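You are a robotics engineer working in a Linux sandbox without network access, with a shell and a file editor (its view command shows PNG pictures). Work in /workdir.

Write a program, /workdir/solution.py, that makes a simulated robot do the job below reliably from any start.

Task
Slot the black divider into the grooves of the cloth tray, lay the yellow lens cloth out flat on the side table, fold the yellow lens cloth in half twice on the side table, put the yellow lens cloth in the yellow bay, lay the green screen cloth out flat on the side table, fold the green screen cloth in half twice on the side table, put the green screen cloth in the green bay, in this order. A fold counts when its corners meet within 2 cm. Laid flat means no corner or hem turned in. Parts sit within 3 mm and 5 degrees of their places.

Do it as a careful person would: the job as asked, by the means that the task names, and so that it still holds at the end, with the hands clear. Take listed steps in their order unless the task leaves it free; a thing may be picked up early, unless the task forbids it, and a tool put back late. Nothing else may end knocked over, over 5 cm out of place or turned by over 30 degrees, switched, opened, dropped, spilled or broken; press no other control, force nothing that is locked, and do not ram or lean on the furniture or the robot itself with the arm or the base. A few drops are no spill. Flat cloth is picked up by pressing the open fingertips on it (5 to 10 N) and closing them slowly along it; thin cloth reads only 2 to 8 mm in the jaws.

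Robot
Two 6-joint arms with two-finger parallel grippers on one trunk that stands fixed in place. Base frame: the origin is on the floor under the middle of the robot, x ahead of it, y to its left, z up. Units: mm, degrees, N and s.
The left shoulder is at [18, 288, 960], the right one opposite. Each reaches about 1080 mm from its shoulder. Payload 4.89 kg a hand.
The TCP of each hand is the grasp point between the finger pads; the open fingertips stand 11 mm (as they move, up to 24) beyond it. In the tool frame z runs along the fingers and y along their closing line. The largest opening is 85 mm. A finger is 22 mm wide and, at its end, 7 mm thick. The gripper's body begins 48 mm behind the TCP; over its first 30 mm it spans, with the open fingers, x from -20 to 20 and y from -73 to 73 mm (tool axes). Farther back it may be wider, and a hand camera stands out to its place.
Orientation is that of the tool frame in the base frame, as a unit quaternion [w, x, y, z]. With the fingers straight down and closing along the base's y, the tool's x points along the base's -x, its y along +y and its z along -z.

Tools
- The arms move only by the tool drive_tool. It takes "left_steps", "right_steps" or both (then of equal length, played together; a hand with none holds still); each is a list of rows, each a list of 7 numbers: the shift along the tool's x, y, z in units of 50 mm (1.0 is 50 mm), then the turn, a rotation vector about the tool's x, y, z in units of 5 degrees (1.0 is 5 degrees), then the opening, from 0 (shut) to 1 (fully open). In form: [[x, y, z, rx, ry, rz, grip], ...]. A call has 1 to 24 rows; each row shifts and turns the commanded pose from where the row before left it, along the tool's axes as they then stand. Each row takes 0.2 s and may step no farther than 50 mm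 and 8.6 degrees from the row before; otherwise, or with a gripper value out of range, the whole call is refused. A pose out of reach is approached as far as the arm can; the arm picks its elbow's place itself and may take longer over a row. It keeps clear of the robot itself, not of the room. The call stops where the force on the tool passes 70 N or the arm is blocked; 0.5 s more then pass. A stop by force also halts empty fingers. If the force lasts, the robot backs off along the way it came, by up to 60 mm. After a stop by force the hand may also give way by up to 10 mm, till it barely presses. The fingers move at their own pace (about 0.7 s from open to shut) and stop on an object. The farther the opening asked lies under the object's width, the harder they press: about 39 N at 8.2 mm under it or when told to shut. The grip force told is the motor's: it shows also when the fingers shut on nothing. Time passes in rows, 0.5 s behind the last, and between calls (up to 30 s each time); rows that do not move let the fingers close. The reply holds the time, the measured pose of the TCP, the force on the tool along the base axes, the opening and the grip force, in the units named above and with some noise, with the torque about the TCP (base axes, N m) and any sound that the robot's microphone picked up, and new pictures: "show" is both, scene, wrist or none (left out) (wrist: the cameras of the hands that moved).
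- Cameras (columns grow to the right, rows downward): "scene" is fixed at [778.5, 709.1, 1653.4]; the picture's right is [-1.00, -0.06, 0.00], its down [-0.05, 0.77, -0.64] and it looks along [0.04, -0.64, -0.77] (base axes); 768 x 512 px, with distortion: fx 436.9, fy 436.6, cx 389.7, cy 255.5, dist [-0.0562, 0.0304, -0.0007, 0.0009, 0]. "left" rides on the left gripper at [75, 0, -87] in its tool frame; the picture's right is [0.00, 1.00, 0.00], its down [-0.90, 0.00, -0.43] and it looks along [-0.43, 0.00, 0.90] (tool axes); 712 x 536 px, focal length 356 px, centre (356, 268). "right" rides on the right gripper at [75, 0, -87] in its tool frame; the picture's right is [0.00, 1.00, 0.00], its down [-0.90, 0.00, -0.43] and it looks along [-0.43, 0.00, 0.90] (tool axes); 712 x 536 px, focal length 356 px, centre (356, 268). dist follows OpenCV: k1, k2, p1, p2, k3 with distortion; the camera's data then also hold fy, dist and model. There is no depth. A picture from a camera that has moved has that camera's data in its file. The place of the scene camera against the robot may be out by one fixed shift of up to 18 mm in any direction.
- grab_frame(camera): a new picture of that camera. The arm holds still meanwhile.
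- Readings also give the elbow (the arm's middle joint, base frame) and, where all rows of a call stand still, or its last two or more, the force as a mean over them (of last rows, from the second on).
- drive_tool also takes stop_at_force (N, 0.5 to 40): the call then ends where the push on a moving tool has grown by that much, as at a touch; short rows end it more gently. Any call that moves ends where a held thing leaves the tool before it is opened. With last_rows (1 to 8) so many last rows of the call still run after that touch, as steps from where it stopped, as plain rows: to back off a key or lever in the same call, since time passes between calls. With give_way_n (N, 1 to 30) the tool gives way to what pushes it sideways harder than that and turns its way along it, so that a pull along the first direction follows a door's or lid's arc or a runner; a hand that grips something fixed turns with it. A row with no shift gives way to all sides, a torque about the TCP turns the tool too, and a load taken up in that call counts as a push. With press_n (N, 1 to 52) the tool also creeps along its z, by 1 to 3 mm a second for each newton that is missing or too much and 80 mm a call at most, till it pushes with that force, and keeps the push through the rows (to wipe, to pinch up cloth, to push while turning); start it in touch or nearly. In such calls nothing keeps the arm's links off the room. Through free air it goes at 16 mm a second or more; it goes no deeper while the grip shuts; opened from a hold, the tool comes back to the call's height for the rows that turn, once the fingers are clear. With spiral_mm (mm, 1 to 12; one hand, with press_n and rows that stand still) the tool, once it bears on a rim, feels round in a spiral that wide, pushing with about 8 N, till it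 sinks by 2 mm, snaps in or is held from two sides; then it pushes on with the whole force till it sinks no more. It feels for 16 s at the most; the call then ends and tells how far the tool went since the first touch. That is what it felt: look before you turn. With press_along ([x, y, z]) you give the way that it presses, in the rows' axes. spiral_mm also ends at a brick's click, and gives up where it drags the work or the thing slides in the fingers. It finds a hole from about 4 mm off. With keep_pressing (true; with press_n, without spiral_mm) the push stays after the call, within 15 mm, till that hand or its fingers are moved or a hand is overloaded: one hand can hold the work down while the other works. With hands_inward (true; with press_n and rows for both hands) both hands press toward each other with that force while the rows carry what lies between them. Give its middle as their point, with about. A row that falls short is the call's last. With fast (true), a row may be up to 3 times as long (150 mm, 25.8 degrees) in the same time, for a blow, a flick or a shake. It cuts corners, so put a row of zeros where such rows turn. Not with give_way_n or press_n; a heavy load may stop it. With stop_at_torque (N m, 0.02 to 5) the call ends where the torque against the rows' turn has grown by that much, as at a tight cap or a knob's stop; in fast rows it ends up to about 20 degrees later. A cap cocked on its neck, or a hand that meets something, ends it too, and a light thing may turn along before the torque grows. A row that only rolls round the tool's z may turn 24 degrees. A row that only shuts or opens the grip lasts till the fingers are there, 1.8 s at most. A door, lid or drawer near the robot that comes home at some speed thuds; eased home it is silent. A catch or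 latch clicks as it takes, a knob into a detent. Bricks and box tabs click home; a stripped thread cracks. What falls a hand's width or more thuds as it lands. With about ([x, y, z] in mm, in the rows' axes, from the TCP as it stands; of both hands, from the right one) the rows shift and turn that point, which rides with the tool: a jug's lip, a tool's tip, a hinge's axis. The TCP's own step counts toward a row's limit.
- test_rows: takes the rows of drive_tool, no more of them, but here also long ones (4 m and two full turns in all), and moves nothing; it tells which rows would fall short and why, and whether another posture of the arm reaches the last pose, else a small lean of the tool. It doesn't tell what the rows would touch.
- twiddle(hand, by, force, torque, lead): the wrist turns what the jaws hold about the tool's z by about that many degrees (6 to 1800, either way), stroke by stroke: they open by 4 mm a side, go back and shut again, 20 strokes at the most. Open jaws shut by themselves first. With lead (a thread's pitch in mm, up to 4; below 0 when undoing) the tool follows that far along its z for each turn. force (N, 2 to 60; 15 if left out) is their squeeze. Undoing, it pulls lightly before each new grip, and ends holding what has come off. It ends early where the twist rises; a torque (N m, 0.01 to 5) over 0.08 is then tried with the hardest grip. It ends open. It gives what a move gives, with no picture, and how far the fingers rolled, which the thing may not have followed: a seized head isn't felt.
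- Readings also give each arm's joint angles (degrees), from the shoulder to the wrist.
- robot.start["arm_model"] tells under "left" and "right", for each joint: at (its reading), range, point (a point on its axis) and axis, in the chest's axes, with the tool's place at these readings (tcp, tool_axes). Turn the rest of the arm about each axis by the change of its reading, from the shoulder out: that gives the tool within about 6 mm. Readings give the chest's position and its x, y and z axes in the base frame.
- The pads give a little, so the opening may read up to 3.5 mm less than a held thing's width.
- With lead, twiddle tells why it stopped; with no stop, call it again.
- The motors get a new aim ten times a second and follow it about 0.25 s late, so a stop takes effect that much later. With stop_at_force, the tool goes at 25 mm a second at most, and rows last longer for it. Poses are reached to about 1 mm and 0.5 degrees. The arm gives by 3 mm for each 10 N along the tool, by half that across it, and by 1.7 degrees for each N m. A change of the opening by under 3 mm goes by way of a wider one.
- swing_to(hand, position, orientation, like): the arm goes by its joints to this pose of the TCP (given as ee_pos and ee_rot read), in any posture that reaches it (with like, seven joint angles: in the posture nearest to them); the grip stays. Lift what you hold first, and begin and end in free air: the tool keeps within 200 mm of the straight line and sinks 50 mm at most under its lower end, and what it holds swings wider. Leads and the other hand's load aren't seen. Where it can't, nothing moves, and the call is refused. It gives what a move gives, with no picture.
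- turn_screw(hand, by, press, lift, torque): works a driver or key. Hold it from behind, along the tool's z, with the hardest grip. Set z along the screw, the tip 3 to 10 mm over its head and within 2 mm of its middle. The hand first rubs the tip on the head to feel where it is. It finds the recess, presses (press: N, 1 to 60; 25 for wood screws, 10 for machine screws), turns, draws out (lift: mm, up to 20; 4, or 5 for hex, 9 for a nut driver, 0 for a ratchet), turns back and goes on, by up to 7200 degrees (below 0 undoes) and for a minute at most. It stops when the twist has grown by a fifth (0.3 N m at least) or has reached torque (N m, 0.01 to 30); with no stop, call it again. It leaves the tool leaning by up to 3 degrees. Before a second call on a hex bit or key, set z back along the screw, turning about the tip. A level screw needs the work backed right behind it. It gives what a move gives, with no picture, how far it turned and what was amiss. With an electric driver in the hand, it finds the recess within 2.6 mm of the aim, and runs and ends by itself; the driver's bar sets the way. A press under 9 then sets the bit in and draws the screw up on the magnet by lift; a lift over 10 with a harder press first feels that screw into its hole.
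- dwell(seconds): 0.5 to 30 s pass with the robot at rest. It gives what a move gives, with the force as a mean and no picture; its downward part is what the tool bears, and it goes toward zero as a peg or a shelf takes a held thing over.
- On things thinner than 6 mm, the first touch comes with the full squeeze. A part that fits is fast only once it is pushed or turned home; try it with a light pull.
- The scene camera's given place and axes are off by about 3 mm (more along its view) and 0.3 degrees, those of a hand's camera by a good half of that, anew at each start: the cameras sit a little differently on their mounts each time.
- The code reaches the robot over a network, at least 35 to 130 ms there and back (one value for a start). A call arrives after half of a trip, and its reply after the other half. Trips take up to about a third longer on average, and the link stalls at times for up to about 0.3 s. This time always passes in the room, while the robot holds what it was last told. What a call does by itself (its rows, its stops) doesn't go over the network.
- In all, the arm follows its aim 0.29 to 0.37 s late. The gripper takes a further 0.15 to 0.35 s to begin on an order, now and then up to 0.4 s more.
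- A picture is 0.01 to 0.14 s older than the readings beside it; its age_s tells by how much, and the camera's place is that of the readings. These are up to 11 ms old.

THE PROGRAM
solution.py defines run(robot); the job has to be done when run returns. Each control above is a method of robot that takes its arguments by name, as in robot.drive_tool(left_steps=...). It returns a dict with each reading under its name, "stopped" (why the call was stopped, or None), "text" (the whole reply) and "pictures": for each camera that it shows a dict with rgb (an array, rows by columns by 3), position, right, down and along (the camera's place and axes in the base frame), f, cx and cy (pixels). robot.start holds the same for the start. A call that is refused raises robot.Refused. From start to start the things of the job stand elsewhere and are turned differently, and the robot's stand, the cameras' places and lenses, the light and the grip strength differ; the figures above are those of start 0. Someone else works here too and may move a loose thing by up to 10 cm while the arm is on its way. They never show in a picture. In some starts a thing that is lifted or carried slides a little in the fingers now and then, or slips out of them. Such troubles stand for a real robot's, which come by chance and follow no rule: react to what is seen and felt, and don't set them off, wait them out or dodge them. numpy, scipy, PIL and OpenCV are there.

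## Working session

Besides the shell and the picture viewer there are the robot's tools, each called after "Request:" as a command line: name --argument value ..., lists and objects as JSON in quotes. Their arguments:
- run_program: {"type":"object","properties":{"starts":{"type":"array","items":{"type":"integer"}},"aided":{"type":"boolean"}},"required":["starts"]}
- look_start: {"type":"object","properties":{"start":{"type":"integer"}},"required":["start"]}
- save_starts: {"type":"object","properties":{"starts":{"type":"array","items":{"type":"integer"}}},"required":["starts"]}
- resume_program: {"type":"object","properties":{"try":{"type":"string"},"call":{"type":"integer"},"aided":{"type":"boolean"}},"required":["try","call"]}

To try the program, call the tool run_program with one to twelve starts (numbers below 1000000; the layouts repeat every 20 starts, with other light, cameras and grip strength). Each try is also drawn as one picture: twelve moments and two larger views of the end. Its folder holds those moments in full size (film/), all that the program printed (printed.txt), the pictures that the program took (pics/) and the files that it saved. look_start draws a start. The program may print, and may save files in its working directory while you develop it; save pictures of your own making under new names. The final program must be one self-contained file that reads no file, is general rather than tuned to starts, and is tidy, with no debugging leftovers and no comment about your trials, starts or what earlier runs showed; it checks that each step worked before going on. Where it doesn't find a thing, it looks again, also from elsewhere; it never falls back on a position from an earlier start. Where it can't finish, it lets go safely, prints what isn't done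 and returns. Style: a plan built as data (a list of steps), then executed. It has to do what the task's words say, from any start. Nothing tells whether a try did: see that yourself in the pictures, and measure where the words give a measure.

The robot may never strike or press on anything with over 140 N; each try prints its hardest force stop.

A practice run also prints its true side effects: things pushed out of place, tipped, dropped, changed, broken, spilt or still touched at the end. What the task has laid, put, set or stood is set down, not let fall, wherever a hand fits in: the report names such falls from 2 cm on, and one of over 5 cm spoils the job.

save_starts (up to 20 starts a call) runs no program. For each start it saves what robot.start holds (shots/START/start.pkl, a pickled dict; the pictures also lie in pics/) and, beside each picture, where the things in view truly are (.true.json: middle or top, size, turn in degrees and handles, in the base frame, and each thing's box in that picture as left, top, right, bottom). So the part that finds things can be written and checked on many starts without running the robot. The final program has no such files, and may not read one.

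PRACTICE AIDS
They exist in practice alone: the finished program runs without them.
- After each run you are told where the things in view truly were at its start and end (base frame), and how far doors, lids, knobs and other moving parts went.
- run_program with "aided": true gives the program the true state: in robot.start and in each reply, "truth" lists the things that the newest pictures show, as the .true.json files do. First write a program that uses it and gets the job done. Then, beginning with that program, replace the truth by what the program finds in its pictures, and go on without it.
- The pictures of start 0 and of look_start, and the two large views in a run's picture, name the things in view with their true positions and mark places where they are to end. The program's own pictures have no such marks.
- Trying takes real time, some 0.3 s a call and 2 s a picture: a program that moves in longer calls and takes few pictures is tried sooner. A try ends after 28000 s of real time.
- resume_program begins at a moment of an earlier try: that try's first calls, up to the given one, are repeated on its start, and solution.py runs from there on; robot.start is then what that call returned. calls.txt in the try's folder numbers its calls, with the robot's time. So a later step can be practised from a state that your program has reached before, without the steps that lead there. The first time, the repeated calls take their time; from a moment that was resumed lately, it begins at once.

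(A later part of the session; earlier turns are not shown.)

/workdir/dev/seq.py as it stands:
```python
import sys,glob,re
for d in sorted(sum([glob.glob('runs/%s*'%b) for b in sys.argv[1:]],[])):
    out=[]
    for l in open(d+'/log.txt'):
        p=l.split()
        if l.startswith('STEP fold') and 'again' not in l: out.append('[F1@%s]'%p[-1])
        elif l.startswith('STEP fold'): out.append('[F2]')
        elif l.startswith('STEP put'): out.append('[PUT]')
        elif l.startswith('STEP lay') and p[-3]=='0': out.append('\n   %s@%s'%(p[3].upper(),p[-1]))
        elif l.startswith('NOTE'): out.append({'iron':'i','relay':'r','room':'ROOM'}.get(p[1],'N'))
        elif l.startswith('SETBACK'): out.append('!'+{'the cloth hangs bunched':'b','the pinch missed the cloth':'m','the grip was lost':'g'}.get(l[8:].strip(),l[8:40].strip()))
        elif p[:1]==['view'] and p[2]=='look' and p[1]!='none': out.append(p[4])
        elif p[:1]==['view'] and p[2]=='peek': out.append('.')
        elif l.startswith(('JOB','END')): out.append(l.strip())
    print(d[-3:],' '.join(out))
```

```bash
cd /workdir; cat dev/core.py
```

```text
"""Slot the divider into the cloth tray, then lay out, fold and stow the yellow and the green cloth.

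Lengths are in mm and angles in degrees, in the robot's base frame; heights are above the side table.
"""
import itertools
import re
from collections import Counter, namedtuple
from functools import partial

import cv2
import numpy as np
from scipy.optimize import differential_evolution
from scipy.spatial.transform import Rotation

HANDS = ("left", "right")
SIDE = {"left": 1.0, "right": -1.0}
OTHER = {"left": "right", "right": "left"}
UP = np.array([0.0, 0.0, 1.0])
FULL_GAP = 85.0
TIP = 24.0  # closed fingertips beyond the TCP
HELD = 0.7  # the jaws hold something when they stay this much wider than asked


class Setback(Exception):
    """A step did not work out; it can be tried again."""


class Hopeless(Exception):
    """Trying again would not help."""


# ---------------------------------------------------------------- geometry

def norm(v):
    return np.linalg.norm(v, axis=-1)


def unit(v):
    v = np.asarray(v, float)
    return v / max(norm(v), 1e-9)


def heading(v):
    return float(np.degrees(np.arctan2(v[1], v[0])))


def toward(angle):
    return np.array([np.cos(np.radians(angle)), np.sin(np.radians(angle))])


def wrap(angle, period=360.0):
    return (angle + period / 2) % period - period / 2


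def across(v):
    return np.array([-v[1], v[0]])


def jaw_yaw(line, near):
    """The yaw nearest to near at which the jaws close along the line."""
    return near + wrap(heading(line) - 90 - near, 180)


def tool_axes(yaw, lean=(0.0, 0.0)):
    """Fingers down, turned by yaw; lean is the way the fingertips slant, a level vector in degrees."""
    slant = Rotation.from_rotvec([lean[1], -lean[0], 0.0], degrees=True)
    return (slant * Rotation.from_euler("z", yaw, degrees=True)).as_matrix() @ np.diag([-1.0, 1.0, -1.0])


def fit_line(points):
    middle = points.mean(0)
    way = np.linalg.svd(points - middle, full_matrices=False)[2][0]
    return middle, way * np.sign(way @ (points[-1] - points[0]))


def crossing(first, second):
    (p, u), (q, v) = first, second
    return p + u * np.linalg.lstsq(np.stack([u, -v], 1), q - p, rcond=None)[0][0]


def patch(middle, way, length, width):
    """Points that cover a rectangle."""
    a, b = np.meshgrid(np.arange(-length / 2, length / 2 + 1, 2), np.arange(-width / 2, width / 2 + 1, 2))
    return middle + a.reshape(-1, 1) * way + b.reshape(-1, 1) * across(way)


def fit_quad(border):
    """Where the four sides of an outline cross: near right, far right, far left, near left."""
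    box = cv2.boxPoints(cv2.minAreaRect(border.astype(np.float32))).astype(float)
    if cv2.contourArea(box.astype(np.float32), True) < 0:
        box = box[::-1]
    for reach in (25, 8):
        lines = []
        for a, b in zip(box, np.roll(box, -1, 0)):
            way = unit(b - a)
            share = (border - a) @ way / max(norm(b - a), 1.0)
            near = border[(abs(share - 0.5) < 0.4) & (abs((border - a) @ across(way)) < reach)]
            if len(near) > 20:
                line = cv2.fitLine(near.astype(np.float32), cv2.DIST_HUBER, 0, 0.01, 0.01).ravel()
                a, way = line[2:], line[:2]
            lines.append((a, way))
        box = np.array([crossing(lines[k - 1], lines[k]) for k in range(4)], float)
    return np.roll(box, -np.argmin(box.sum(1)), 0)


class Box(namedtuple("Box", "middle way length width")):
    """A level rectangle; way runs along its length."""

    @classmethod
    def around(cls, points):
        middle, (a, b), angle = cv2.minAreaRect(np.asarray(points, np.float32))
        return cls(np.array(middle), toward(angle + 90 * (b > a)), max(a, b) + 1, min(a, b) + 1)

    def holds(self, points, margin=0.0):
        offset = points - self.middle
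        return (abs(offset @ self.way) < self.length / 2 + margin) & (abs(offset @ across(self.way)) < self.width / 2 + margin)


# ---------------------------------------------------------------- arms

class Arms:
    """Both arms, moved by poses in the base frame. A pose is a TCP position and the tool's axes."""

    def __init__(self, robot):
        self.robot = robot
        self.now = dict(robot.start)
        self.grip = {h: min(self.gap(h), FULL_GAP) for h in HANDS}
        self.grip = {h: (0.0 if self.now[h + "_gripper_force"] > 5 else self.grip[h]) for h in HANDS}  #D
        self.aim = {h: self.measured(h) for h in HANDS}  #D
        chest, axes = np.array(self.now["chest position"]), np.array(self.now["chest axes"])
        self.base = {h: chest + np.array(self.now["arm_model"][h]["point"][0]) @ axes for h in HANDS}

    def measured(self, hand):
        w, x, y, z = self.now[hand + "_ee_rot"]
        return np.array(self.now[hand + "_ee_pos"], float), Rotation.from_quat([x, y, z, w]).as_matrix()

    def gap(self, hand):
        return self.now[hand + "_finger_gap"]

    def holds(self, hand):
        return self.gap(hand) > self.grip[hand] + HELD

    def tip(self, hand):
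        p, axes = self.measured(hand)
        return p + TIP * axes[:, 2]

    def shifted(self, hand, shift):
        p, axes = self.measured(hand)
        return p + shift, axes

    def yaw(self, hand):
        axes = self.measured(hand)[1]
        slant = Rotation.align_vectors([-UP], [axes[:, 2]])[0].as_matrix()
        return heading(-(slant @ axes)[:, 0])

    def span(self, hand, p, axes):
        """How far upper arm and forearm have to stretch for this pose."""
        wrist = p - 242.0 * axes[:, 2] - self.base[hand]
        bearing = heading(wrist) + SIDE[hand] * np.degrees(np.arcsin(min(134.0 / norm(wrist[:2]), 1.0)))
        out = np.append(toward(bearing), 0.0)
        link = unit(np.cross(axes[:, 2], np.cross(UP, out)))
        wrist = wrist - 100.0 * link * np.sign(link @ out)
        return float(np.hypot(wrist @ out, wrist[2]))

    def pose(self, hand, tip, yaw, level_jaws=False, lean=(0.0, 0.0)):
        """The most upright pose with the closed fingertips at tip, or None if that is out of reach."""
        tip = np.asarray(tip, float)
        way = unit((tip - self.base[hand])[:2])
        if level_jaws:
            way = toward(yaw) * np.sign(toward(yaw) @ way)
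        for slant in range(46):
            axes = tool_axes(yaw, way * slant + lean)
            p = tip - TIP * axes[:, 2]
            if self.span(hand, p, axes) < 800.0:
                return p, axes
        return None

    def drive(self, rows, show="none", **options):
        """Play rows for one or both hands; gives the reply and the number of rows that were played."""
        count = max(len(steps) for steps in rows.values())
        for first in range(0, count, 24):
            reply = self.robot.drive_tool(show=show if first + 24 >= count else "none", **options,
                                          **{h + "_steps": steps[first:first + 24] for h, steps in rows.items()})
            dcall(self, reply, rows)  #D
            self.now.update(reply)
            if reply["stopped"]:
                row = re.search(r"row (\d+)", reply["stopped"])
                count = min(count, first + (int(row.group(1)) if row else 1))
                break
        self.grip.update({h: steps[-1][6] * FULL_GAP for h, steps in rows.items()})
        return reply, count

    def rows(self, stages, step, turn, gaps):
        """Rows through the stages, easing into the last, and the stage that each row belongs to."""
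        hands = [h for h in HANDS if any(h in stage for stage in stages)]
        at = {h: self.measured(h) for h in hands}
        rows, owner = {h: [] for h in hands}, []
        for index, stage in enumerate(stages):
            goal = {h: stage.get(h, at[h]) for h in hands}
            turns = {h: Rotation.from_matrix(at[h][1].T @ goal[h][1]).as_rotvec(degrees=True) for h in hands}
            length = max(norm(goal[h][0] - at[h][0]) for h in hands)
            count = int(np.ceil(max(length / step, max(map(norm, turns.values())) / turn, 0.01)))
            shares = [1.0] * count + [0.3] * int(index == len(stages) - 1 and length / count > 12)
            owner += [index] * len(shares)
            for h in hands:
                axes, grip = at[h][1], gaps.get(h, self.grip[h]) / FULL_GAP
                for share in np.array(shares) / sum(shares):
                    shift = axes.T @ (goal[h][0] - at[h][0]) * share
                    rows[h].append([float(v) for v in (*shift / 50, *turns[h] * share / 5, grip)])
                    axes = axes @ Rotation.from_rotvec(turns[h] * share, degrees=True).as_matrix()
            at = goal
        self.aim.update(at)  #D
        return rows, owner

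    def move(self, *stages, step=45.0, turn=8.4, rest=0, gaps=None, holding=(), **options):
        """Each stage maps hands to poses; the hands pass through the stages together."""
        if any(pose is None for stage in stages for pose in stage.values()):
            raise Setback("a place is out of reach")
        for _ in range(4):
            rows, owner = self.rows(stages, step, turn, gaps or {})
            reply, played = self.drive({h: r + [[0.0] * 6 + r[-1][6:]] * rest for h, r in rows.items()}, **options)
            if not all(map(self.holds, holding)):
                raise Setback("the grip was lost")
            if "left the tool" not in (reply["stopped"] or ""):
                break
            stages = stages[owner[min(played, len(owner)) - 1]:]
        if reply["stopped"] and "stop_at_force" not in options and "left the tool" not in reply["stopped"]:
            raise Setback("an arm was stopped: " + reply["stopped"])
        if not reply["stopped"] and any(norm(self.measured(h)[0] - p) > 30 for h, (p, _) in stages[-1].items()):
            raise Setback("an arm fell short")
        return reply

    def touch(self, hand, pose, force=4.0, press=None):
        """Go slowly toward a pose; tells whether something was met, and then leans on it with press."""
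        met = bool(self.move({hand: pose}, step=4, stop_at_force=force)["stopped"])
        if met and press:
            self.fingers({hand: [self.grip[hand]] * 4}, press_n=press)
        return met

    def fingers(self, gaps, **options):
        """One still row for each opening."""
        return self.drive({h: [[0.0] * 6 + [float(g) / FULL_GAP] for g in np.atleast_1d(gap)] for h, gap in gaps.items()}, **options)[0]

    def pictures(self, poses, *by_way_of, **options):
        """Go to the poses and take a picture with each of those hands."""
        shots = self.move(*by_way_of, poses, rest=1, show="wrist", **options)["pictures"]
        return [shots[h] if h in shots else self.robot.grab_frame(camera=h)["pictures"][h] for h in poses]


# ---------------------------------------------------------------- pictures

ORIGIN = np.array([480.0, -660.0])
SHAPE = (680, 1320)
GRID = np.stack(np.meshgrid(np.arange(SHAPE[0]), np.arange(SHAPE[1]), indexing="ij"), -1) + ORIGIN
LINE = 12  # a dark bar up to this wide is a line
COLOURS = {"yellow": (36, 64, 0.54, 0.15), "green": (95, 170, 0.25, 0.08)}  # hue range, least saturation and value


def cell(points):
    index = np.round(np.asarray(points) - ORIGIN).astype(int)
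    return np.clip(index[..., 0], 0, SHAPE[0] - 1), np.clip(index[..., 1], 0, SHAPE[1] - 1)


def sample(picture, points):
    """The colours that a hand camera sees at a 2-d array of points, and where the open fingers leave them in view."""
    offset = points - np.asarray(picture["position"])
    depth = np.maximum(offset @ picture["along"], 1.0)
    x, y = offset @ picture["right"] / depth, offset @ picture["down"] / depth
    column, row = (picture["f"] * x + picture["cx"]).astype(np.float32), (picture["f"] * y + picture["cy"]).astype(np.float32)
    rows, columns = picture["rgb"].shape[:2]
    fingers = (y > 0.66) | (y > 0.11 + 0.7 * np.maximum(abs(x) - 0.47, 0)) & (abs(x) > 0.3 + 0.6 * np.maximum(y - 0.33, 0))
    seen = (column > 2) & (column < columns - 3) & (row > 2) & (row < rows - 3) & ~fingers
    return cv2.remap(picture["rgb"], column, row, cv2.INTER_LINEAR), seen


def grown(mask, radius):
    """A mask widened by a radius, or narrowed by a negative one."""
    if radius < 0:
        return ~grown(~mask, -radius)
    return cv2.distanceTransform((~mask).astype(np.uint8), cv2.DIST_L2, 5) <= radius + 0.01


def regions(mask, least):
    """The connected regions of at least that area, largest first."""
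    count, labels, stats, _ = cv2.connectedComponentsWithStats(mask.astype(np.uint8))
    areas = stats[:, cv2.CC_STAT_AREA]
    return [labels == k for k in sorted(range(1, count), key=lambda k: -areas[k]) if areas[k] >= least]


def outline(region):
    """A region's border, counter-clockwise, a point every millimetre."""
    contours = cv2.findContours(region.astype(np.uint8), cv2.RETR_EXTERNAL, cv2.CHAIN_APPROX_NONE)[0]
    points = max(contours, key=cv2.contourArea)[:, 0, ::-1] + ORIGIN
    if cv2.contourArea(points.astype(np.float32), True) < 0:
        points = points[::-1]
    points = (np.roll(points, 1, 0) + 2 * points + np.roll(points, -1, 0)) / 4
    closed = np.vstack([points, points[:1]])
    length = np.append(0, np.cumsum(norm(np.diff(closed, axis=0))))
    return np.stack([np.interp(np.arange(0, length[-1], 1.0), length, closed[:, k]) for k in (0, 1)], 1)


class TopView:
    """A picture redrawn on the level plane at z, a pixel to the millimetre."""

    def __init__(self, picture, z):
        self.rgb, self.seen = sample(picture, np.dstack([GRID, np.full(SHAPE, z)]))
        smooth = cv2.GaussianBlur(self.rgb, (0, 0), 0.8).astype(np.float32) / 255
        self.hue, self.saturation, self.value = cv2.split(cv2.cvtColor(smooth, cv2.COLOR_RGB2HSV))
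        warm = (self.hue > 12) & (self.hue < 56) & (self.saturation > 0.16) & (self.saturation < 0.54)
        self.light = np.percentile(self.value[warm], 80) if warm.any() else 1.0
        lit = warm & (self.value > 0.9 * self.light)
        tint = np.median(self.saturation[lit]) if lit.any() else 0.3
        glare = (self.value > 0.97) & (self.saturation < 0.5)
        self.wood = self.seen & (glare | lit | warm & (self.saturation > 0.7 * tint) & (self.value > 0.45 * self.light))

    def colour(self, name):
        low, high, saturation, value = COLOURS[name]
        return (self.hue > low) & (self.hue < high) & (self.saturation > saturation) & (self.value > value)

    def cool(self):
        """Green or blue."""
        return (self.hue > 80) & (self.hue < 270) & (self.saturation > 0.25) & (self.value > 0.1 * self.light)

    def grain(self):
        """The strength of fine detail that, unlike an edge, runs every way; a weave has much more of it than a smooth face."""
        shade = np.log(self.rgb.sum(2, dtype=np.float32) + 20)
        detail = np.sqrt(abs(cv2.cornerMinEigenVal(shade - cv2.GaussianBlur(shade, (0, 0), 1.5), 5)))
        return cv2.medianBlur(np.clip(1e4 * detail, 0, 255).astype(np.uint8), 9)

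    def lines(self, width, faintest):
        """How much darker than both their sides lines up to that width are; zero elsewhere."""
        around = cv2.morphologyEx(self.value, cv2.MORPH_CLOSE, np.ones((width, width))) + 1e-3
        darkest = cv2.erode(self.value, np.ones((7, 7)))
        return ((self.value < (around + darkest) / 2) & (darkest < faintest * around) & ~grown(self.cool(), 2)) * (1 - self.value / around)

    def black(self):
        """Narrow faces that are very dark, or dark and, unlike shadows on the wood, grey."""
        red, _, blue = cv2.split(cv2.GaussianBlur(self.rgb.astype(np.float32), (0, 0), 1.0) + 4)
        grey = blue / red > 1.08 * np.median((blue / red)[self.wood] if self.wood.any() else 0.7)
        dark = (self.value < np.where(grey, 0.5, 0.33) * self.light) & ~self.cool()
        wide = grown(grown(dark | ~self.seen, -38), 50)
        return grown(grown(dark & self.seen & ~wide, -1), 1)


def agreed(views, masks):
    """Where all the views that see a place have it in their masks."""
    return np.any([v.seen for v in views], 0) & np.all([mask | ~v.seen for v, mask in zip(views, masks)], 0)
```

```bash
cd /workdir; sed -n 1,290p dev/table.py
```

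```text
# ---------------------------------------------------------------- table and tray

TRAY = (340.0, 168.0)
BAY = 162.0
FLOOR, RIM = 4.0, 40.0
VANTAGES = ((690, 190, 0), (760, 320, 20), (640, 120, -20), (720, 250, 60))  # ahead, aside and higher


class Table:
    """The side table: its height, its front edge, the tray on it and what else takes up room there."""

    def __init__(self, arms):
        self.arms = arms
        self.felt = False
        self.camera_error = None

    def at(self, hand, place, height, yaw, **options):
        return self.arms.pose(hand, [*place, self.z + height], yaw, **options)

    def aside(self, hand):
        return self.at(hand, (self.edge + 10, self.spot + SIDE[hand] * 340), 260, 0)

    def height(self, hand):
        return self.arms.tip(hand)[2] - self.z

    def overviews(self):
        """Pairs of pictures of the whole table, each from another place."""
        for ahead, aside, higher in VANTAGES:
            poses = {h: self.arms.pose(h, [ahead, SIDE[h] * aside, self.arms.base[h][2] + 170 + higher], 0) for h in HANDS}
            yield self.arms.pictures(poses, gaps=dict.fromkeys(HANDS, FULL_GAP))

    def survey(self):
        for pictures in self.overviews():
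            self.z = self.level_of(pictures)
            if self.chart(pictures):
                self.feel_height()
                self.felt = self.chart(pictures)
                return
        raise Setback("the table with the tray is not in view")

    @staticmethod
    def level_of(pictures):
        """The height at which two pictures match best."""
        def match(z):
            grid = GRID[::4, ::4]
            (a, seen), (b, also) = (sample(picture, np.dstack([grid, np.full(grid.shape[:2], z)])) for picture in pictures)
            a, b = (cv2.Laplacian(cv2.GaussianBlur(np.log(rgb + 10.0), (0, 0), 1.5), -1)[grown(seen & also, -5)] for rgb in (a, b))
            return (a * b).sum() / np.sqrt((a * a).sum() * (b * b).sum() + 1e-9)
        rough = max(np.arange(600.0, 950.0, 8.0), key=match)
        return max(rough + np.arange(-7.0, 8.0), key=match)

    def chart(self, pictures):
        views = [TopView(picture, self.z) for picture in pictures]
        top = regions(grown(np.any([v.wood & (v.value > 0.8 * v.light) for v in views], 0), -3), 40000)
        self.tray = self.find_tray(views)
        if not (top and self.tray):
            return False
        top = grown(top[0], 3)
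        self.edge = float(np.median(GRID[top.argmax(0), 0, 0][top.any(0)])) - 0.5
        self.top = (GRID[..., 0] > self.edge) & Box.around(GRID[top]).holds(GRID)
        self.tray_hand = "right" if self.tray.middle[1] < 0 else "left"
        self.away = -SIDE[self.tray_hand]
        self.taken = np.zeros(SHAPE, bool)
        self.note(views)
        self.spot = self.find_spot()
        say("TABLE z %.1f edge %.1f spot %.0f" % (self.z, self.edge, self.spot), self.tray)  #D
        return True

    def feel_height(self):
        hand, place = OTHER[self.tray_hand], (self.edge + 30, self.clear_place(50, 50, self.spot))
        self.arms.move({hand: self.at(hand, place, 35, 0)}, gaps={hand: 0.0})
        if not self.arms.touch(hand, self.at(hand, place, -25, 0), press=3):
            raise Setback("the table was not felt where it was seen")
        self.z = self.arms.tip(hand)[2]
        self.arms.move({hand: self.at(hand, place, 120, 0)}, {hand: self.aside(hand)})

    def note(self, views):
        """Keep track of where the two cloths lie, and where other things do."""
        things = agreed(views, [~v.wood & ~grown(v.colour("yellow") | v.colour("green"), 8) for v in views])
        self.taken &= ~np.any([v.wood for v in views], 0)
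        self.taken |= grown(grown(things & self.top & ~self.tray.holds(GRID, 10), -3), 3)
        self.cloths = agreed(views, [v.colour("yellow") | v.colour("green") for v in views])

    def in_the_way(self):
        return self.taken | self.tray.holds(GRID)

    def clear_place(self, depth, length, near):
        """The nearest y at which a stretch along the front edge is free."""
        strip = (GRID[:, 0, 0] > self.edge + 6) & (GRID[:, 0, 0] < self.edge + depth)
        busy = (self.in_the_way() | self.cloths | ~self.top)[strip].sum(0) > 3
        free = GRID[0, np.convolve(busy, np.ones(length), "same") == 0, 1]
        if not len(free):
            raise Setback("there is no room along the table's edge")
        return float(free[np.argmin(abs(free - near))])

    def find_spot(self):
        """The y of the work spot: as far from the tray as the nearest wide thing beyond it allows."""
        strip = (GRID[:, 0, 0] > self.edge + 20) & (GRID[:, 0, 0] < self.edge + 250)
        wide = grown(grown(self.taken, -40), 40) | ~self.top
        beyond = self.away * (GRID[0, :, 1] - self.tray.middle[1])
        room = beyond[wide[strip].any(0) & (beyond > 450)].min(initial=700)
        return float(self.tray.middle[1] + self.away * (room - 172))

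    @staticmethod
    def find_tray(views):
        """The pair of a yellow and a green square that lie side by side; way points to the green one."""
        found = []
        for view in views:
            squares = [[(Box.around(GRID[r]), r.sum()) for r in regions(view.colour(colour), 9000)] for colour in COLOURS]
            for (yellow, filled), (green, also) in itertools.product(*squares):
                line = green.middle - yellow.middle
                ragged = 2 - filled / (yellow.length * yellow.width) - also / (green.length * green.width)
                found.append((abs(norm(line) - TRAY[0] / 2) / 50 + 3 * ragged, (yellow.middle + green.middle) / 2, unit(line)))
        cost, middle, way = min(found, key=lambda pair: pair[0], default=(9, None, None))
        return Box(middle, way, *TRAY) if cost < 1.2 else None

    def tray_yaw(self):
        """The yaw at which the jaws close along the tray, with the camera on the side away from the work spot."""
        return jaw_yaw(self.tray.way, self.away * 90)

    def close_look(self, hand, place, height, yaw, **options):
        """One hand's picture from above a place, the other hand out of the way."""
        poses = {hand: self.at(hand, place, height, yaw), OTHER[hand]: self.aside(OTHER[hand])}
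        if norm(poses[OTHER[hand]][0] - self.arms.measured(OTHER[hand])[0]) < 20:
            del poses[OTHER[hand]]
        picture = self.arms.pictures(poses, gaps={} if options.get("holding") else {hand: FULL_GAP}, **options)[0]
        if hand == self.tray_hand and self.camera_error is not None:
            picture = dict(picture, position=picture["position"] - self.arms.measured(hand)[1] @ self.camera_error)
        return picture

    def over_tray(self, yaw=None, higher=0, **options):
        yaw = self.tray_yaw() if yaw is None else yaw
        return self.close_look(self.tray_hand, self.tray.middle + 25 * toward(yaw), 165 + higher, yaw, **options)

    def sight_tray(self, yaw=None, **options):
        """Find the tray anew from above, by the rectangle of its two bay floors; gives the picture."""
        for higher in (0, 0, 120, 0):
            picture = self.over_tray(yaw, higher, **options)
            view = TopView(picture, self.z + FLOOR)
            tray = self.find_tray([view])
            if tray is None:
                continue
            floors = [r for colour in COLOURS for r in regions(view.colour(colour), 9000) if tray.holds(GRID[r].mean(0))]
            quad = fit_quad(np.vstack([outline(floor) for floor in floors]))
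            sides = np.roll(quad, -1, 0) - quad
            way = unit(sum(side * np.sign(side @ tray.way) for side in sides if abs(unit(side) @ tray.way) > 0.7))
            if norm(sides).min() > TRAY[1] or norm(sides).max() > TRAY[0] + 10:
                continue
            moved, self.tray = norm(quad.mean(0) - self.tray.middle), Box(quad.mean(0), way, *TRAY)
            say("  tray", np.round(self.tray.middle, 1), "%.2f" % heading(way), np.round(norm(sides), 1))  #D
            if moved < 15 and not higher:
                return picture
        raise Setback("the tray is not where it was")

    def measure_tray(self):
        """Two looks from opposite ways give the tray's true place and the camera's own error."""
        hand, yaw, seen = self.tray_hand, self.tray_yaw(), []
        for turn in (yaw - self.away * 180, yaw):
            self.arms.move({hand: self.at(hand, self.tray.middle, 165, yaw - self.away * 90)}, gaps={hand: FULL_GAP})
            self.sight_tray(turn)
            seen.append(self.tray.middle)
        error = (seen[1] - seen[0]) / 2
        if norm(error) > 6:
            raise Setback("the tray moved while it was measured")
        self.camera_error = self.arms.measured(hand)[1].T @ np.append(error, 0)
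        self.tray = self.tray._replace(middle=self.tray.middle - error)
        say("TRAY", self.tray, "error", self.camera_error)  #D

    def bay(self, colour):
        return Box(self.tray.middle + self.tray.way * TRAY[0] / 4 * (1 if colour == "green" else -1), self.tray.way, BAY, BAY)

    def let_go(self, sweeps, wider=20, climb=0):
        """Open a little, move aside by the given shift, and rise; on the way up the jaws open wide, so that nothing clings."""
        arms = self.arms
        arms.fingers({h: min(arms.gap(h) + wider, FULL_GAP) for h in sweeps})
        arms.move(*({h: arms.shifted(h, [*sweep, rise]) for h, sweep in sweeps.items()} for rise in (climb, climb + 16)), step=18)
        arms.move({h: arms.shifted(h, (54 - climb) * UP) for h in sweeps}, step=18, gaps={h: max(arms.grip[h], 60.0) for h in sweeps})

    def free_hands(self):
        """Set down whatever is still held, low over the work spot, and lift both hands off the table."""
        arms = self.arms
        if not self.felt:
            arms.move({h: arms.shifted(h, 100 * UP) for h in HANDS})
            return
        holders = sorted(filter(arms.holds, HANDS), key=self.height, reverse=True)
        carrier = holders[0] if holders and self.height(holders[0]) > 50 else None
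        for hand in HANDS:
            if hand != carrier and (hand in holders or self.height(hand) < 100):
                self.let_go({hand: np.zeros(2)})
        if carrier:
            yaw, x, side = arms.yaw(carrier), self.edge + 130, SIDE[carrier]
            arms.move({carrier: self.at(carrier, (max(arms.tip(carrier)[0], self.edge + 70), arms.tip(carrier)[1]), 320, yaw),
                       OTHER[carrier]: self.aside(OTHER[carrier])}, {carrier: self.at(carrier, (x, self.spot - side * 130), 320, yaw)},
                      {carrier: self.at(carrier, (x, self.spot + side * 70), 70, yaw)}, step=30)
            arms.touch(carrier, self.at(carrier, (x, self.spot + side * 90), 12, yaw))
            self.let_go({carrier: np.zeros(2)})

    def withdraw(self):
        self.free_hands()
        self.arms.move({h: self.aside(h) for h in HANDS})

    def hands_clear(self):
        return all(self.height(h) > 200 and not self.arms.holds(h) for h in HANDS)


# ---------------------------------------------------------------- divider and its stand

PLATE = (160.0, 46.0)
PLATE_TOP = FLOOR + PLATE[1]
STAND_WIDTH, STAND_TOP = 40.0, 14.0


def dark_lines(table, picture, height, width=LINE, shortest=0.8, faintest=0.7):
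    """Lines over the table that are as long as the divider's edge, or as the slot in its stand; plainest first."""
    view = TopView(picture, table.z + height)
    dark = view.lines(width, faintest) * view.seen * grown(table.top, 25)
    boxes = [Box.around(GRID[r]) for r in sorted(regions(dark > 0, 250), key=lambda r: -dark[r].sum() * dark[r].mean())]
    return [box for box in boxes if shortest < box.length / PLATE[0] < 1.15 and box.width < width and table.top[cell(box.middle)]]


def home_in(table, hand, box, near, detect):
    """Look down along a line, from above its middle, till it stays put; gives its outline and the picture."""
    for _ in range(4):
        yaw = jaw_yaw(across(box.way), near)
        if table.at(hand, box.middle, 150, yaw) is None:
            break
        picture = table.close_look(hand, box.middle, 150, yaw)
        before, box = box, next((line for line in detect(picture) if norm(line.middle - box.middle) < 130), None)
        say("  line", box and (np.round(box.middle, 1).tolist(), round(box.length), round(box.width)))  #D
        if box is None:
            break
        if norm(box.middle - before.middle) < 6 and abs(box.way @ before.way) > 0.995:
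            return box, picture
    return None, None


def fit_plate(pictures, z, box):
    """The middle and the axes (length, width, thickness) of the plate that best covers what is black in the pictures."""
    views = [TopView(picture, z) for picture in pictures]
    blacks = [cv2.GaussianBlur(2.0 * view.black() - view.seen, (0, 0), 1.5) for view in views]
    spots = np.array(list(itertools.product(np.linspace(-0.48, 0.48, 25) * PLATE[0], np.linspace(-0.45, 0.45, 10) * PLATE[1], [0])))

    def misfit(poses):
        axes = Rotation.from_euler("ZYX", poses.T[:, 3:], degrees=True).as_matrix()
        points, cover = poses.T[:, None, :3] + spots @ axes.transpose(0, 2, 1), 0.0
        for picture, black in zip(pictures, blacks):
            rays = points - picture["position"]
            scale = (z - picture["position"][2]) / rays[..., 2]
            area = abs((rays * axes[:, None, :, 2]).sum(2) / rays[..., 2]) * scale ** 2
            cover = cover + (black[cell(picture["position"][:2] + rays[..., :2] * scale[..., None])] * area).mean(1)
        return np.maximum(z - 3 - points[..., 2].min(1), 0) / 20 - cover

    middle, reach = np.array([*box.middle, z + 36, heading(box.way), 0, 0]), np.array([50, 50, 36, 20, 40, 100])
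    best = differential_evolution(misfit, np.stack([middle - reach, middle + reach], 1), popsize=25, maxiter=150, tol=0.002,
                                  seed=0, polish=False, vectorized=True, updating="deferred")
    say("FIT %.2f" % -best.fun, np.round(best.x, 1).tolist())  #D
    return (best.x[:3], Rotation.from_euler("ZYX", best.x[3:], degrees=True).as_matrix()) if best.fun < -0.4 else None


class Divider:
    """The black plate. It is held at its top edge, with its lower edge at self.reach beyond the fingertips."""

    def __init__(self, table):
        self.table, self.arms = table, table.arms
        self.reach = 24.0
        self.home = None

    @property
    def hand(self):
        return self.table.tray_hand

    def at(self, place, height, yaw, **options):
        return self.table.at(self.hand, place, height, yaw, **options)

    def along(self, way):
        return jaw_yaw(across(way), self.table.away * 90)

    def slot(self):
        if self.table.camera_error is None:
            self.table.measure_tray()
        self.take()
        self.insert()

    def sightings(self):
        """Black things of about the divider's size, then dark lines, as seen from one place after another."""
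        table = self.table
        for pictures in table.overviews():
            table.note([TopView(picture, table.z) for picture in pictures])
```

```bash
cd /workdir; sed -n 290,545p dev/table.py
```

```text
            table.note([TopView(picture, table.z) for picture in pictures])
            faces = [r for picture in pictures for r in regions(TopView(picture, table.z + 20).black() & grown(table.top, -5), 500)]
            boxes = [Box.around(GRID[face]) for face in sorted(faces, key=lambda face: -face.sum())]
            boxes = [box for box in boxes if 90 < box.length < 210 and box.width < 65]
            boxes += [line for picture in pictures for line in dark_lines(table, picture, 20, 2 * LINE)]
            yield from [box for k, box in enumerate(boxes) if all(norm(box.middle - other.middle) > 25 for other in boxes[:k])][:3]

    def take(self):
        table, hand = self.table, self.hand
        for rough in self.sightings():
            edge, _ = home_in(table, hand, rough, table.away * 90, lambda picture: dark_lines(table, picture, PLATE_TOP, shortest=0.92))
            if edge and rough.width < 35 and (self.home is None or norm(edge.middle - self.home.middle) < 10):
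                self.take_by_edge(np.append(edge.middle, table.z + PLATE_TOP), np.append(edge.way, 0), -UP, 34.0)
                self.home = self.home or edge
                return
            yaw = self.along(rough.way)
            places = [rough.middle + 30 * toward(yaw) + aside * across(rough.way) for aside in (110, 0, -110)]
            pictures = [table.close_look(hand, place, 170, yaw) for place in places if self.at(place, 170, yaw)]
            dfit(self.arms, pictures, rough)  #D
            found = fit_plate(pictures, table.z, rough) if len(pictures) > 1 else None
            if found:
                self.take_fallen(*found)
                return
        raise Setback("the divider is not in view")

    def grip_axes(self, length, down):
        x = length * -np.sign(length[:2] @ toward(self.along(length[:2])))
        return np.stack([x, np.cross(down, x), down], 1)

    def take_by_edge(self, top, length, down, opening):
        arms, hand, axes, depth = self.arms, self.hand, self.grip_axes(length, down), 22.0
        arms.move(*({hand: (top - (TIP + clear) * down, axes)} for clear in (55, 8)), gaps={hand: opening})
        arms.touch(hand, (top - (TIP - depth) * down, axes))
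        if (arms.tip(hand) - top) @ down > 6:
            arms.fingers({hand: 0.0})
        if not 1.5 < arms.gap(hand) < 4.5:
            raise Setback("the divider is not in the jaws")
        self.reach = PLATE[1] - depth
        arms.move({hand: arms.shifted(hand, 25 * UP)}, {hand: self.at(top[:2], top[2] - self.table.z + 45, arms.yaw(hand))},
                  step=20, holding=[hand])

    def take_fallen(self, middle, axes):
        """A divider on its edge is taken by the upper one, a lying one by way of the table's edge."""
        length, width, face = (axes * np.where(axes[2] > 0, -1, 1)).T
        if width[2] < face[2]:
            self.take_by_edge(middle - width * PLATE[1] / 2, length, width, 40.0)
        else:
            self.take_by_width(middle, length, face)
            self.turn_upright()
        self.level()

    def take_by_width(self, middle, length, down):
        arms, hand, axes = self.arms, self.hand, self.grip_axes(length, down)
        arms.move(*({hand: (middle - (TIP + clear) * down, axes)} for clear in (80, 12)), gaps={hand: PLATE[1] + 12})
        arms.touch(hand, (middle - (TIP - 12) * down, axes))
        if (arms.tip(hand) - middle) @ down > 0:
            arms.fingers({hand: [PLATE[1] + 4, PLATE[1] - 10, PLATE[1] - 10]})
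        if abs(arms.gap(hand) - PLATE[1]) > 5 or not arms.holds(hand):
            self.drag_clear(middle)
            raise Setback("the divider could not be gripped where it lay")
        arms.move({hand: self.at(middle[:2], 85, arms.yaw(hand))}, step=15, holding=[hand])

    def drag_clear(self, middle):
        arms, table, hand = self.arms, self.table, self.hand
        table.let_go({hand: np.zeros(2)})
        yaw, line = arms.yaw(hand), (table.tray.middle if table.tray.holds(middle[:2]) else (table.edge + 120, table.spot)) - middle[:2]
        arms.move({hand: self.at(middle[:2], middle[2] - table.z + 15, yaw)}, gaps={hand: 0.0})
        arms.touch(hand, self.at(middle[:2], 0, yaw))
        arms.move({hand: arms.shifted(hand, [*(unit(line) * min(norm(line) / 2, 100)), 0])}, step=8, press_n=4)

    def turn_upright(self):
        """Lay the divider down so that it juts out over the table's edge, and take it there by its thickness."""
        arms, table, hand, yaw = self.arms, self.table, self.hand, self.table.away * 90
        y, jut, lean = table.clear_place(50, 190, table.spot), 17.0, 75.0
        place = (table.edge - jut + PLATE[1] / 2, y)
        arms.move(*({hand: self.at(place, height, yaw)} for height in (75, 14)), step=25, holding=[hand])
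        arms.touch(hand, self.at(place, -8, yaw))
        arms.fingers({hand: PLATE[1] + 14})
        arms.move({hand: self.at(place, 70, yaw)})
        arms.move(*({hand: self.at((table.edge - back, y), height, yaw, lean=(lean, 0))}
                    for back, height in ((70, 70), (50, 22), (2.5, 10))), gaps={hand: 40.0}, step=25)
        arms.fingers({hand: [28.0, 16.0, 6.0, 0.0]})
        dshots(arms, "edge", [hand])  #D
        if not 1.5 < arms.gap(hand) < 4.5:
            arms.move({hand: arms.shifted(hand, (-50, 0, 10))}, {hand: self.at(place, 100, yaw)}, gaps={hand: 40.0})
            raise Setback("the divider is not in the jaws")
        arms.move({hand: self.at((table.edge + 20, y), 60, yaw, lean=(lean, 0))},
                  {hand: self.at((table.edge + 35, y), 75, yaw)}, step=20, holding=[hand])

    def level(self):
        """Stand the held divider on the table: that squares it in the jaws and tells how far it sticks out."""
        arms, table, hand, yaw = self.arms, self.table, self.hand, self.table.away * 90
        place = (table.edge + 35, table.clear_place(50, 190, table.spot))
        arms.move(*({hand: self.at(place, height, yaw)} for height in (95, 70)), step=30, holding=[hand])
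        arms.touch(hand, self.at(place, 5, yaw), force=10, press=12)
        self.reach = table.height(hand)
        say("LEVEL reach %.1f" % self.reach)  #D
        arms.move({hand: self.at(place, 70 + self.reach, yaw)}, step=25, holding=[hand])

    def offset(self):
        """How far the held divider's middle lies from the fingers, toward the camera; its end is seen against a bay's floor."""
        table, yaw = self.table, self.table.tray_yaw()
        picture = table.close_look(self.hand, table.bay("yellow").middle + 75 * toward(yaw), RIM + self.reach + 25, yaw, holding=[self.hand])
        tip, axes = self.arms.tip(self.hand), self.arms.measured(self.hand)[1]
        top = tip - (PLATE[1] - self.reach) * axes[:, 2]
        lengths, widths = np.arange(45.0, 91.0, 0.25), np.arange(-9.0, 9.1, 0.5)
        rgb = sample(picture, top + lengths[:, None, None] * axes[:, 0] + widths[:, None] * axes[:, 1])[0].astype(float)
        yellow = rgb[..., 0] - rgb[..., 2]
        covered = (yellow < np.median(yellow) / 2).sum(1) > 2
        end, camera = lengths[0] + 0.25 * covered.sum(), (picture["position"] - top) @ axes
        if end < camera[0]:
            end = camera[0] + (end - camera[0]) * (1 - PLATE[1] / camera[2])
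        say("  plate end %.1f" % end)  #D
        return end - PLATE[0] / 2

    def by_corner(self, offset, out, height, tilt):
        """The pose that has the divider's lower corner on the camera's side so far from the tray's middle, that end tilted down."""
        table, yaw = self.table, self.table.tray_yaw()
        axes = tool_axes(yaw, tilt * toward(yaw))
        corner = np.append(table.tray.middle - out * toward(yaw), table.z + height)
        return corner - axes @ [offset + PLATE[0] / 2, 0.0, self.reach + TIP], axes

    def ease_in(self, pose):
        """Let a groove's funnel steer the hand, and take the groove to be where it led."""
        arms, tray = self.arms, self.table.tray
        arms.move({self.hand: pose}, step=1.2, turn=0.4, give_way_n=1, holding=[self.hand])
        self.table.tray = tray._replace(middle=tray.middle + tray.way * ((arms.measured(self.hand)[0] - pose[0])[:2] @ tray.way))

    def insert(self):
        """One corner goes into its groove first and up to the wall; that leaves the other corner all the play there is."""
        arms, table, hand, tilt = self.arms, self.table, self.hand, 4.5
        for nudge in (0, -2, 2, 0):
            table.sight_tray(holding=[hand])
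            pose = partial(self.by_corner, self.offset())
            clear, flush = BAY / 2 - 4 + nudge, BAY / 2 + 1.5 + nudge
            arms.move(*({hand: pose(clear, RIM + above, tilt)} for above in (30, 8)), step=30, holding=[hand])
            arms.move({hand: pose(clear, RIM + 2, tilt)}, step=3, holding=[hand])
            self.ease_in(pose(clear, RIM - 9, tilt))
            arms.move({hand: pose(flush, RIM - 9, tilt)}, step=2, holding=[hand])
            self.ease_in(pose(flush - 0.5, RIM - 12, 0))
            arms.touch(hand, arms.shifted(hand, (FLOOR + self.reach - 3 - table.height(hand)) * UP), force=5)
            arms.fingers({hand: [0.0] * 6}, press_n=8)
            say("INSERT", nudge, "depth %.1f" % (table.height(hand) - self.reach))  #D
            if table.height(hand) - self.reach < FLOOR + 4:
                table.let_go({hand: np.zeros(2)})
                return
            arms.move({hand: arms.shifted(hand, 65 * UP)}, step=20, holding=[hand])
            self.level()
        raise Setback("the divider does not go into the grooves")

    def seated(self):
        """Its top edge shows along the tray's middle, and both its ends are felt to be down."""
        arms, table, hand = self.arms, self.table, self.hand
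        picture, tray, yaw = table.sight_tray(), table.tray, table.tray_yaw()
        widths = np.arange(-4.0, 4.1, 0.5)
        for end in (-1, 1):
            points = tray.middle + end * np.arange(15.0, 70.0)[:, None, None] * across(tray.way) + widths[:, None] * tray.way
            value = sample(picture, np.dstack([points, np.full(points.shape[:2], table.z + PLATE_TOP)]))[0].max(2).mean(0)
            say("  seated line at %.1f contrast %.2f" % (widths[np.argmin(value)], value.min() / value.max()))  #D
            if abs(widths[np.argmin(value)]) > 3 or value.min() > 0.7 * value.max():
                return False
        for end in (-1, 1):
            place = tray.middle + end * 45 * across(tray.way)
            arms.move(*({hand: self.at(place, PLATE_TOP + clear, yaw)} for clear in (55, 32)), gaps={hand: 0.0})
            arms.touch(hand, self.at(place, PLATE_TOP - 8, yaw), press=8)
            error = table.height(hand) - PLATE_TOP
            say("  seated top %.1f" % error)  #D
            arms.move({hand: arms.shifted(hand, 50 * UP)})
            if abs(error) > 2.5:
                return False
        return True


class Stand:
    """The divider's empty stand. It is slid along the table's edge to make room, and slid back at the end."""

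    def __init__(self, table, divider):
        self.table, self.arms, self.divider = table, table.arms, divider
        self.home = self.last = self.parking = None

    @property
    def hand(self):
        return OTHER[self.table.tray_hand]

    def find(self):
        """The stand, by its slot, which has grey on both sides; gives the picture."""
        table = self.table

        def guesses():
            yield from filter(None, [self.last or self.divider.home])
            for pictures in table.overviews():
                table.note([TopView(picture, table.z) for picture in pictures])
                yield from [line for picture in pictures for line in slots(picture)[:2]]

        def slots(picture):
            saturation = TopView(picture, table.z + STAND_TOP).saturation

            def tint(line, aside):
                return np.median(saturation[cell(patch(line.middle + aside * across(line.way), line.way, 120, 6))])
            return [line for line in dark_lines(table, picture, STAND_TOP, faintest=0.84) if not table.tray.holds(line.middle, 20)
                    and max(tint(line, 11), tint(line, -11)) < 0.6 * max(tint(line, 34), tint(line, -34))]
        for guess in guesses():
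            bar, picture = home_in(table, self.hand, guess, -table.away * 90, slots)
            if bar:
                self.last = bar._replace(way=bar.way * np.sign(bar.way[1]) * table.away)
                say("STAND", self.last)  #D
                return picture
        raise Setback("the divider's stand is not in view")

    def slide(self, picture, goal):
        arms, table, hand, stand = self.arms, self.table, self.hand, self.last
        view = TopView(picture, table.z)
        cloth = view.colour("yellow") | view.colour("green")
        grip = min((35, 60, 0, -35), key=lambda s: cloth[cell(patch(stand.middle + s * stand.way, stand.way, 34, 80))].sum() // 20)

        def pose(box, height):
            return table.at(hand, box.middle + grip * box.way, height, jaw_yaw(across(box.way), -table.away * 90), level_jaws=True)
        arms.move(*({hand: pose(stand, height)} for height in (70, STAND_TOP + 4)), gaps={hand: STAND_WIDTH + 15})
        if arms.touch(hand, pose(stand, 3)) and table.height(hand) > STAND_TOP - 8:
            raise Setback("the fingers did not get round the stand")
        arms.fingers({hand: [STAND_WIDTH + 4, STAND_WIDTH - 10]})
        if abs(arms.gap(hand) - STAND_WIDTH) > 6:
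            raise Setback("the stand is not in the jaws")
        height = table.height(hand)
        lane = [self.parking._replace(middle=np.array([self.parking.middle[0], box.middle[1] + 25 * table.away * (box is not self.parking)]))
                for box in (stand, goal)]
        arms.move(*({hand: pose(box, height)} for box in (*lane, goal)), step=24, holding=[hand])
        self.last = goal
        arms.fingers({hand: STAND_WIDTH + 15})
        arms.move({hand: arms.shifted(hand, 70 * UP)})

    def park(self):
        table, picture = self.table, self.find()
        self.home = self.home or self.last
        self.parking = self.parking or Box(np.array([table.edge + 38, table.clear_place(62, 200, table.spot + 385 * table.away)]),
                                           np.array([0.0, table.away]), *self.last[2:])
        self.slide(picture, self.parking)

    def put_back(self):
        if self.parking:
            self.slide(self.find(), self.home)

    def is_at(self, goal):
        self.find()
        return norm(self.last.middle - goal.middle) < 20 and self.last.way @ goal.way > 0.98

    def is_parked(self):
        return self.parking is not None and self.is_at(self.parking)

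    def is_back(self):
        return self.parking is None or self.is_at(self.home)
```

```bash
cd /workdir; cat /tmp/e.py; python dev/seq.py 029 2>&1 | cut -c1-420; cat dev/seq2.py
```

```text
def sub(f,*pairs):
    s=open(f).read()
    for a,b in pairs:
        assert s.count(a)==1,(f,a,s.count(a)); s=s.replace(a,b)
    open(f,'w').write(s)
844 
   YELLOW@101 125 . . N 170 . . . N 239 i 240 [F1@312] [F2] [PUT] . 
   GREEN@420 133 . . N 185 r !an arm fell short 185 . N 232 r 239 [F1@607] [F2] 119 . !b 126 . !b 121 . . N 162 . . N 239 i 239 [F1@884] [F2] 118 . !b 121 . . . . . N 239 [F1@1127] 169 r !m 164 . . . N 153 r !m 150 . . N 221 r 237 [F1@1413] 166 . . N 183 JOB 4 clk 1516 real 4352 END 4 clk 1540 real 4383
845 
   YELLOW@104 123 . . . N 165 . . . N 239 i 238 i 226 r 240 i 240 i 223 . . N 226 r 230 . . . . . . !no two neighbouring corners were 135 . . . . N 156 . . . N 227 r 224 . . N 237 i 234 i 230 r 231 i 230 i 229 r 235 i 232 i 229 r 235 i 236 i 235 r 237 i 235 i 235 r 237 i 233 i 232 . . . . . N 154 JOB 8 clk 1464 real 4449 END 8 clk 1491 real 4485
846 
   YELLOW@103 124 . N 186 . . . N 232 i 232 r !g 238 i 240 r 242 i 241 [F1@362] [F2] !the pinch caught only one layer [F2] !the pinch caught only one layer [F2] !the pinch caught only one layer [F2] !the pinch caught only one layer [F2] !the pinch caught only one layer 166 . . N 199 . . N 167 . . N 238 [F1@749] [F2] !the pinch caught only one layer 171 r !g 139 . . . N 238 i 238 [F1@954] 164 r !m 160 . . . N 168 . . 
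847 
   YELLOW@102 125 . . N 205 r 243 [F1@211] [F2] [PUT] . 
   GREEN@324 129 . . N 221 r 240 [F1@441] [F2] 137 . . . N 196 . . . N 183 . . N 207 . . . . . . !no two neighbouring corners were 167 . . !g 139 . . . N 237 i 238 [F1@1203] 162 r !m 161 . . N 242 i 242 [F1@1350] [F2] [PUT] . JOB 0 clk 1469 real 4028 END 0 clk 1493 real 4051
848 
   YELLOW@163 125 . . N 224 r 239 [F1@274] [F2] !the pinch caught only one layer [F2] !the pinch caught only one layer 169 . . N 197 . . N 162 . . N 170 !m 170 . . N 236 i 237 [F1@693] [F2] [PUT] . 
   GREEN@800 135 . . N 233 i 234 r 239 [F1@924] 172 . . N 239 i 239 [F1@1042] 161 r !m 157 . . N 174 . . N 234 i 235 i 235 r 241 [F1@1297] [F2] [PUT] . JOB 0 clk 1408 real 3724 END 0 clk 1432 real 3749
849 
   YELLOW@101 123 . !g 125 . N 222 r 240 [F1@224] 166 . . . N 238 i 238 i 239 [F1@380] 167 r !m 164 . . N 176 . . N . . . N 135 . N 229 r 238 i 238 i 238 r 237 i 237 i 237 r 233 i 233 i 234 r 237 i 237 i 238 r 239 i 238 i 237 [F1@934] [F2] [PUT] . 106 . . N 238 i 238 [F1@1191] [F2] 127 . . N 179 r !m 174 . . . . . . !no two neighbouring corners were 194 . . N 237 JOB 8 clk 1601 real 4417 !the divider's stand is not i
850 
   YELLOW@101 127 . . N 241 [F1@185] 178 r !m 173 . . N 202 . . N 169 . N 219 r 223 . . N 240 i 242 [F1@558] [F2] !the pinch caught only one layer [F2] !the pinch caught only one layer 169 r !m 166 . . . . . . !no two neighbouring corners were 194 . . N 237 i 238 i 238 r 240 [F1@984] [F2] 120 . !b 125 . !b 128 . . N 200 . . N 219 . . N 165 . . N 239 i 238 i 239 [F1@1433] 167 r !m 166 . . N 241 JOB 8 clk 1563 real 444
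851 
   YELLOW@103 126 !m 125 . . . N 191 r !an arm fell short 156 . . . . N 162 !m 161 . . N 179 . . . N 218 r 240 [F1@646] 168 . . N 170 . . N 177 . . N 241 i 241 i 242 r 244 i 243 [F1@978] [F2] 122 . !b 124 . . N 228 r 237 [F1@1163] 173 . . N 225 r 243 i 243 i 243 [F1@1317] [F2] [PUT] . . 
   GREEN@1438 135 . !b 125 . . N 221 JOB 4 clk 1549 real 4346 END 4 clk 1573 real 4382
852 
   YELLOW@104 126 !m 125 . . . N 212 r !an arm fell short 213 . N 241 i 241 i 241 r 241 i 241 [F1@379] [F2] !the pinch caught only one layer [F2] [PUT] . 
   GREEN@518 132 . . N 235 . . N 239 i 240 [F1@696] 173 r !m 171 . . N 231 i 231 i 231 r 239 i 240 [F1@895] [F2] !the pinch caught only one layer 167 . . . N 132 . . N 170 . N 237 i 238 i 240 r 240 i 232 i 234 r 238 i 238 i 238 r 240 [F1@1351] [F2] !the pinch caught only one layer [F2] !the pinch caught only one layer [F2] !the pinch caught only one layer [F2] !the pinch caught only one layer [F2] !the pinch caught o
853 
   YELLOW@100 127 . N 241 i 240 i 241 r 241 i 240 i 240 r 237 i 237 i 239 r 240 [F1@297] [F2] !the pinch caught only one layer 171 . . N 194 . . N 239 i 240 i 240 r 240 i 241 [F1@580] 149 . . N 242 i 242 [F1@697] [F2] 115 . !b 120 . . N 186 . . N 240 i 240 [F1@940] 168 r !m 166 . . . . . . !no two neighbouring corners were 199 . . . . . N 238 i 239 i 239 [F1@1373] 170 r !m 167 . . N 207 . . N 167 . . N 217 JOB 8 clk 
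854 
   YELLOW@132 126 . N 241 i 238 [F1@196] 151 . . N 214 r 227 r 227 . . N 228 r 238 i 238 i 239 [F1@488] [F2] !the pinch caught only one layer [F2] !the pinch caught only one layer [F2] !the pinch caught only one layer 167 . . . . N 212 r 211 . . N 237 i 237 i 236 . . N 202 r 229 r 236 i 225 . !b 180 . . !b 220 . . N 195 . . N . N 195 . . N 238 i 238 i 238 r 239 i 240 i 238 r 237 i 237 i 237 r 238 i 237 i 236 [F1@1513
855 
   YELLOW@98 126 . . . N 170 . . N 236 r 240 [F1@313] 173 . . . N 159 !g 125 . . . N 161 . . . N 217 r 241 i 241 [F1@674] 174 . . . . . . N 162 . . . . N 188 r 240 i 242 [F1@1056] [F2] 122 . !b 122 . !b 125 !m 126 . . . . . . !no two neighbouring corners were 178 JOB 8 clk 1363 real 4468 END 8 clk 1386 real 4492
import glob,re,sys
for d in sorted(glob.glob('/workdir/runs/%s_*'%sys.argv[1])):
    out=[]
    for l in open(d+'/log.txt'):
        p=l.split()
        if not p: continue
        if p[0]=='VARY': out.append(p[1])
        elif p[0]=='PINCH': out.append('('+','.join(re.findall(r', ([\d.]+)\)',l))+')')
        elif p[0]=='RES': out.append('<%s%s %s>'%(p[1][0].upper(),'i' if 'ironed' in l else 't' if 'thin' in l else '','ok' if 'True' in l else 'BAD'))
        elif p[0]=='view' and p[2]=='look': out.append(p[4])
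        elif p[0]=='NOTE' and p[1] in('iron','relay','undo') and len(p)>1 and 'half' not in l and 'quarter' not in l: out.append(p[1][0])
        elif p[0]=='SETBACK': out.append('!'+' '.join(p[2:4]))
        elif p[0]=='STEP' and 'in half 0' in l: out.append('\n    @'+p[-1])
    print(d[-3:],' '.join(out))
```

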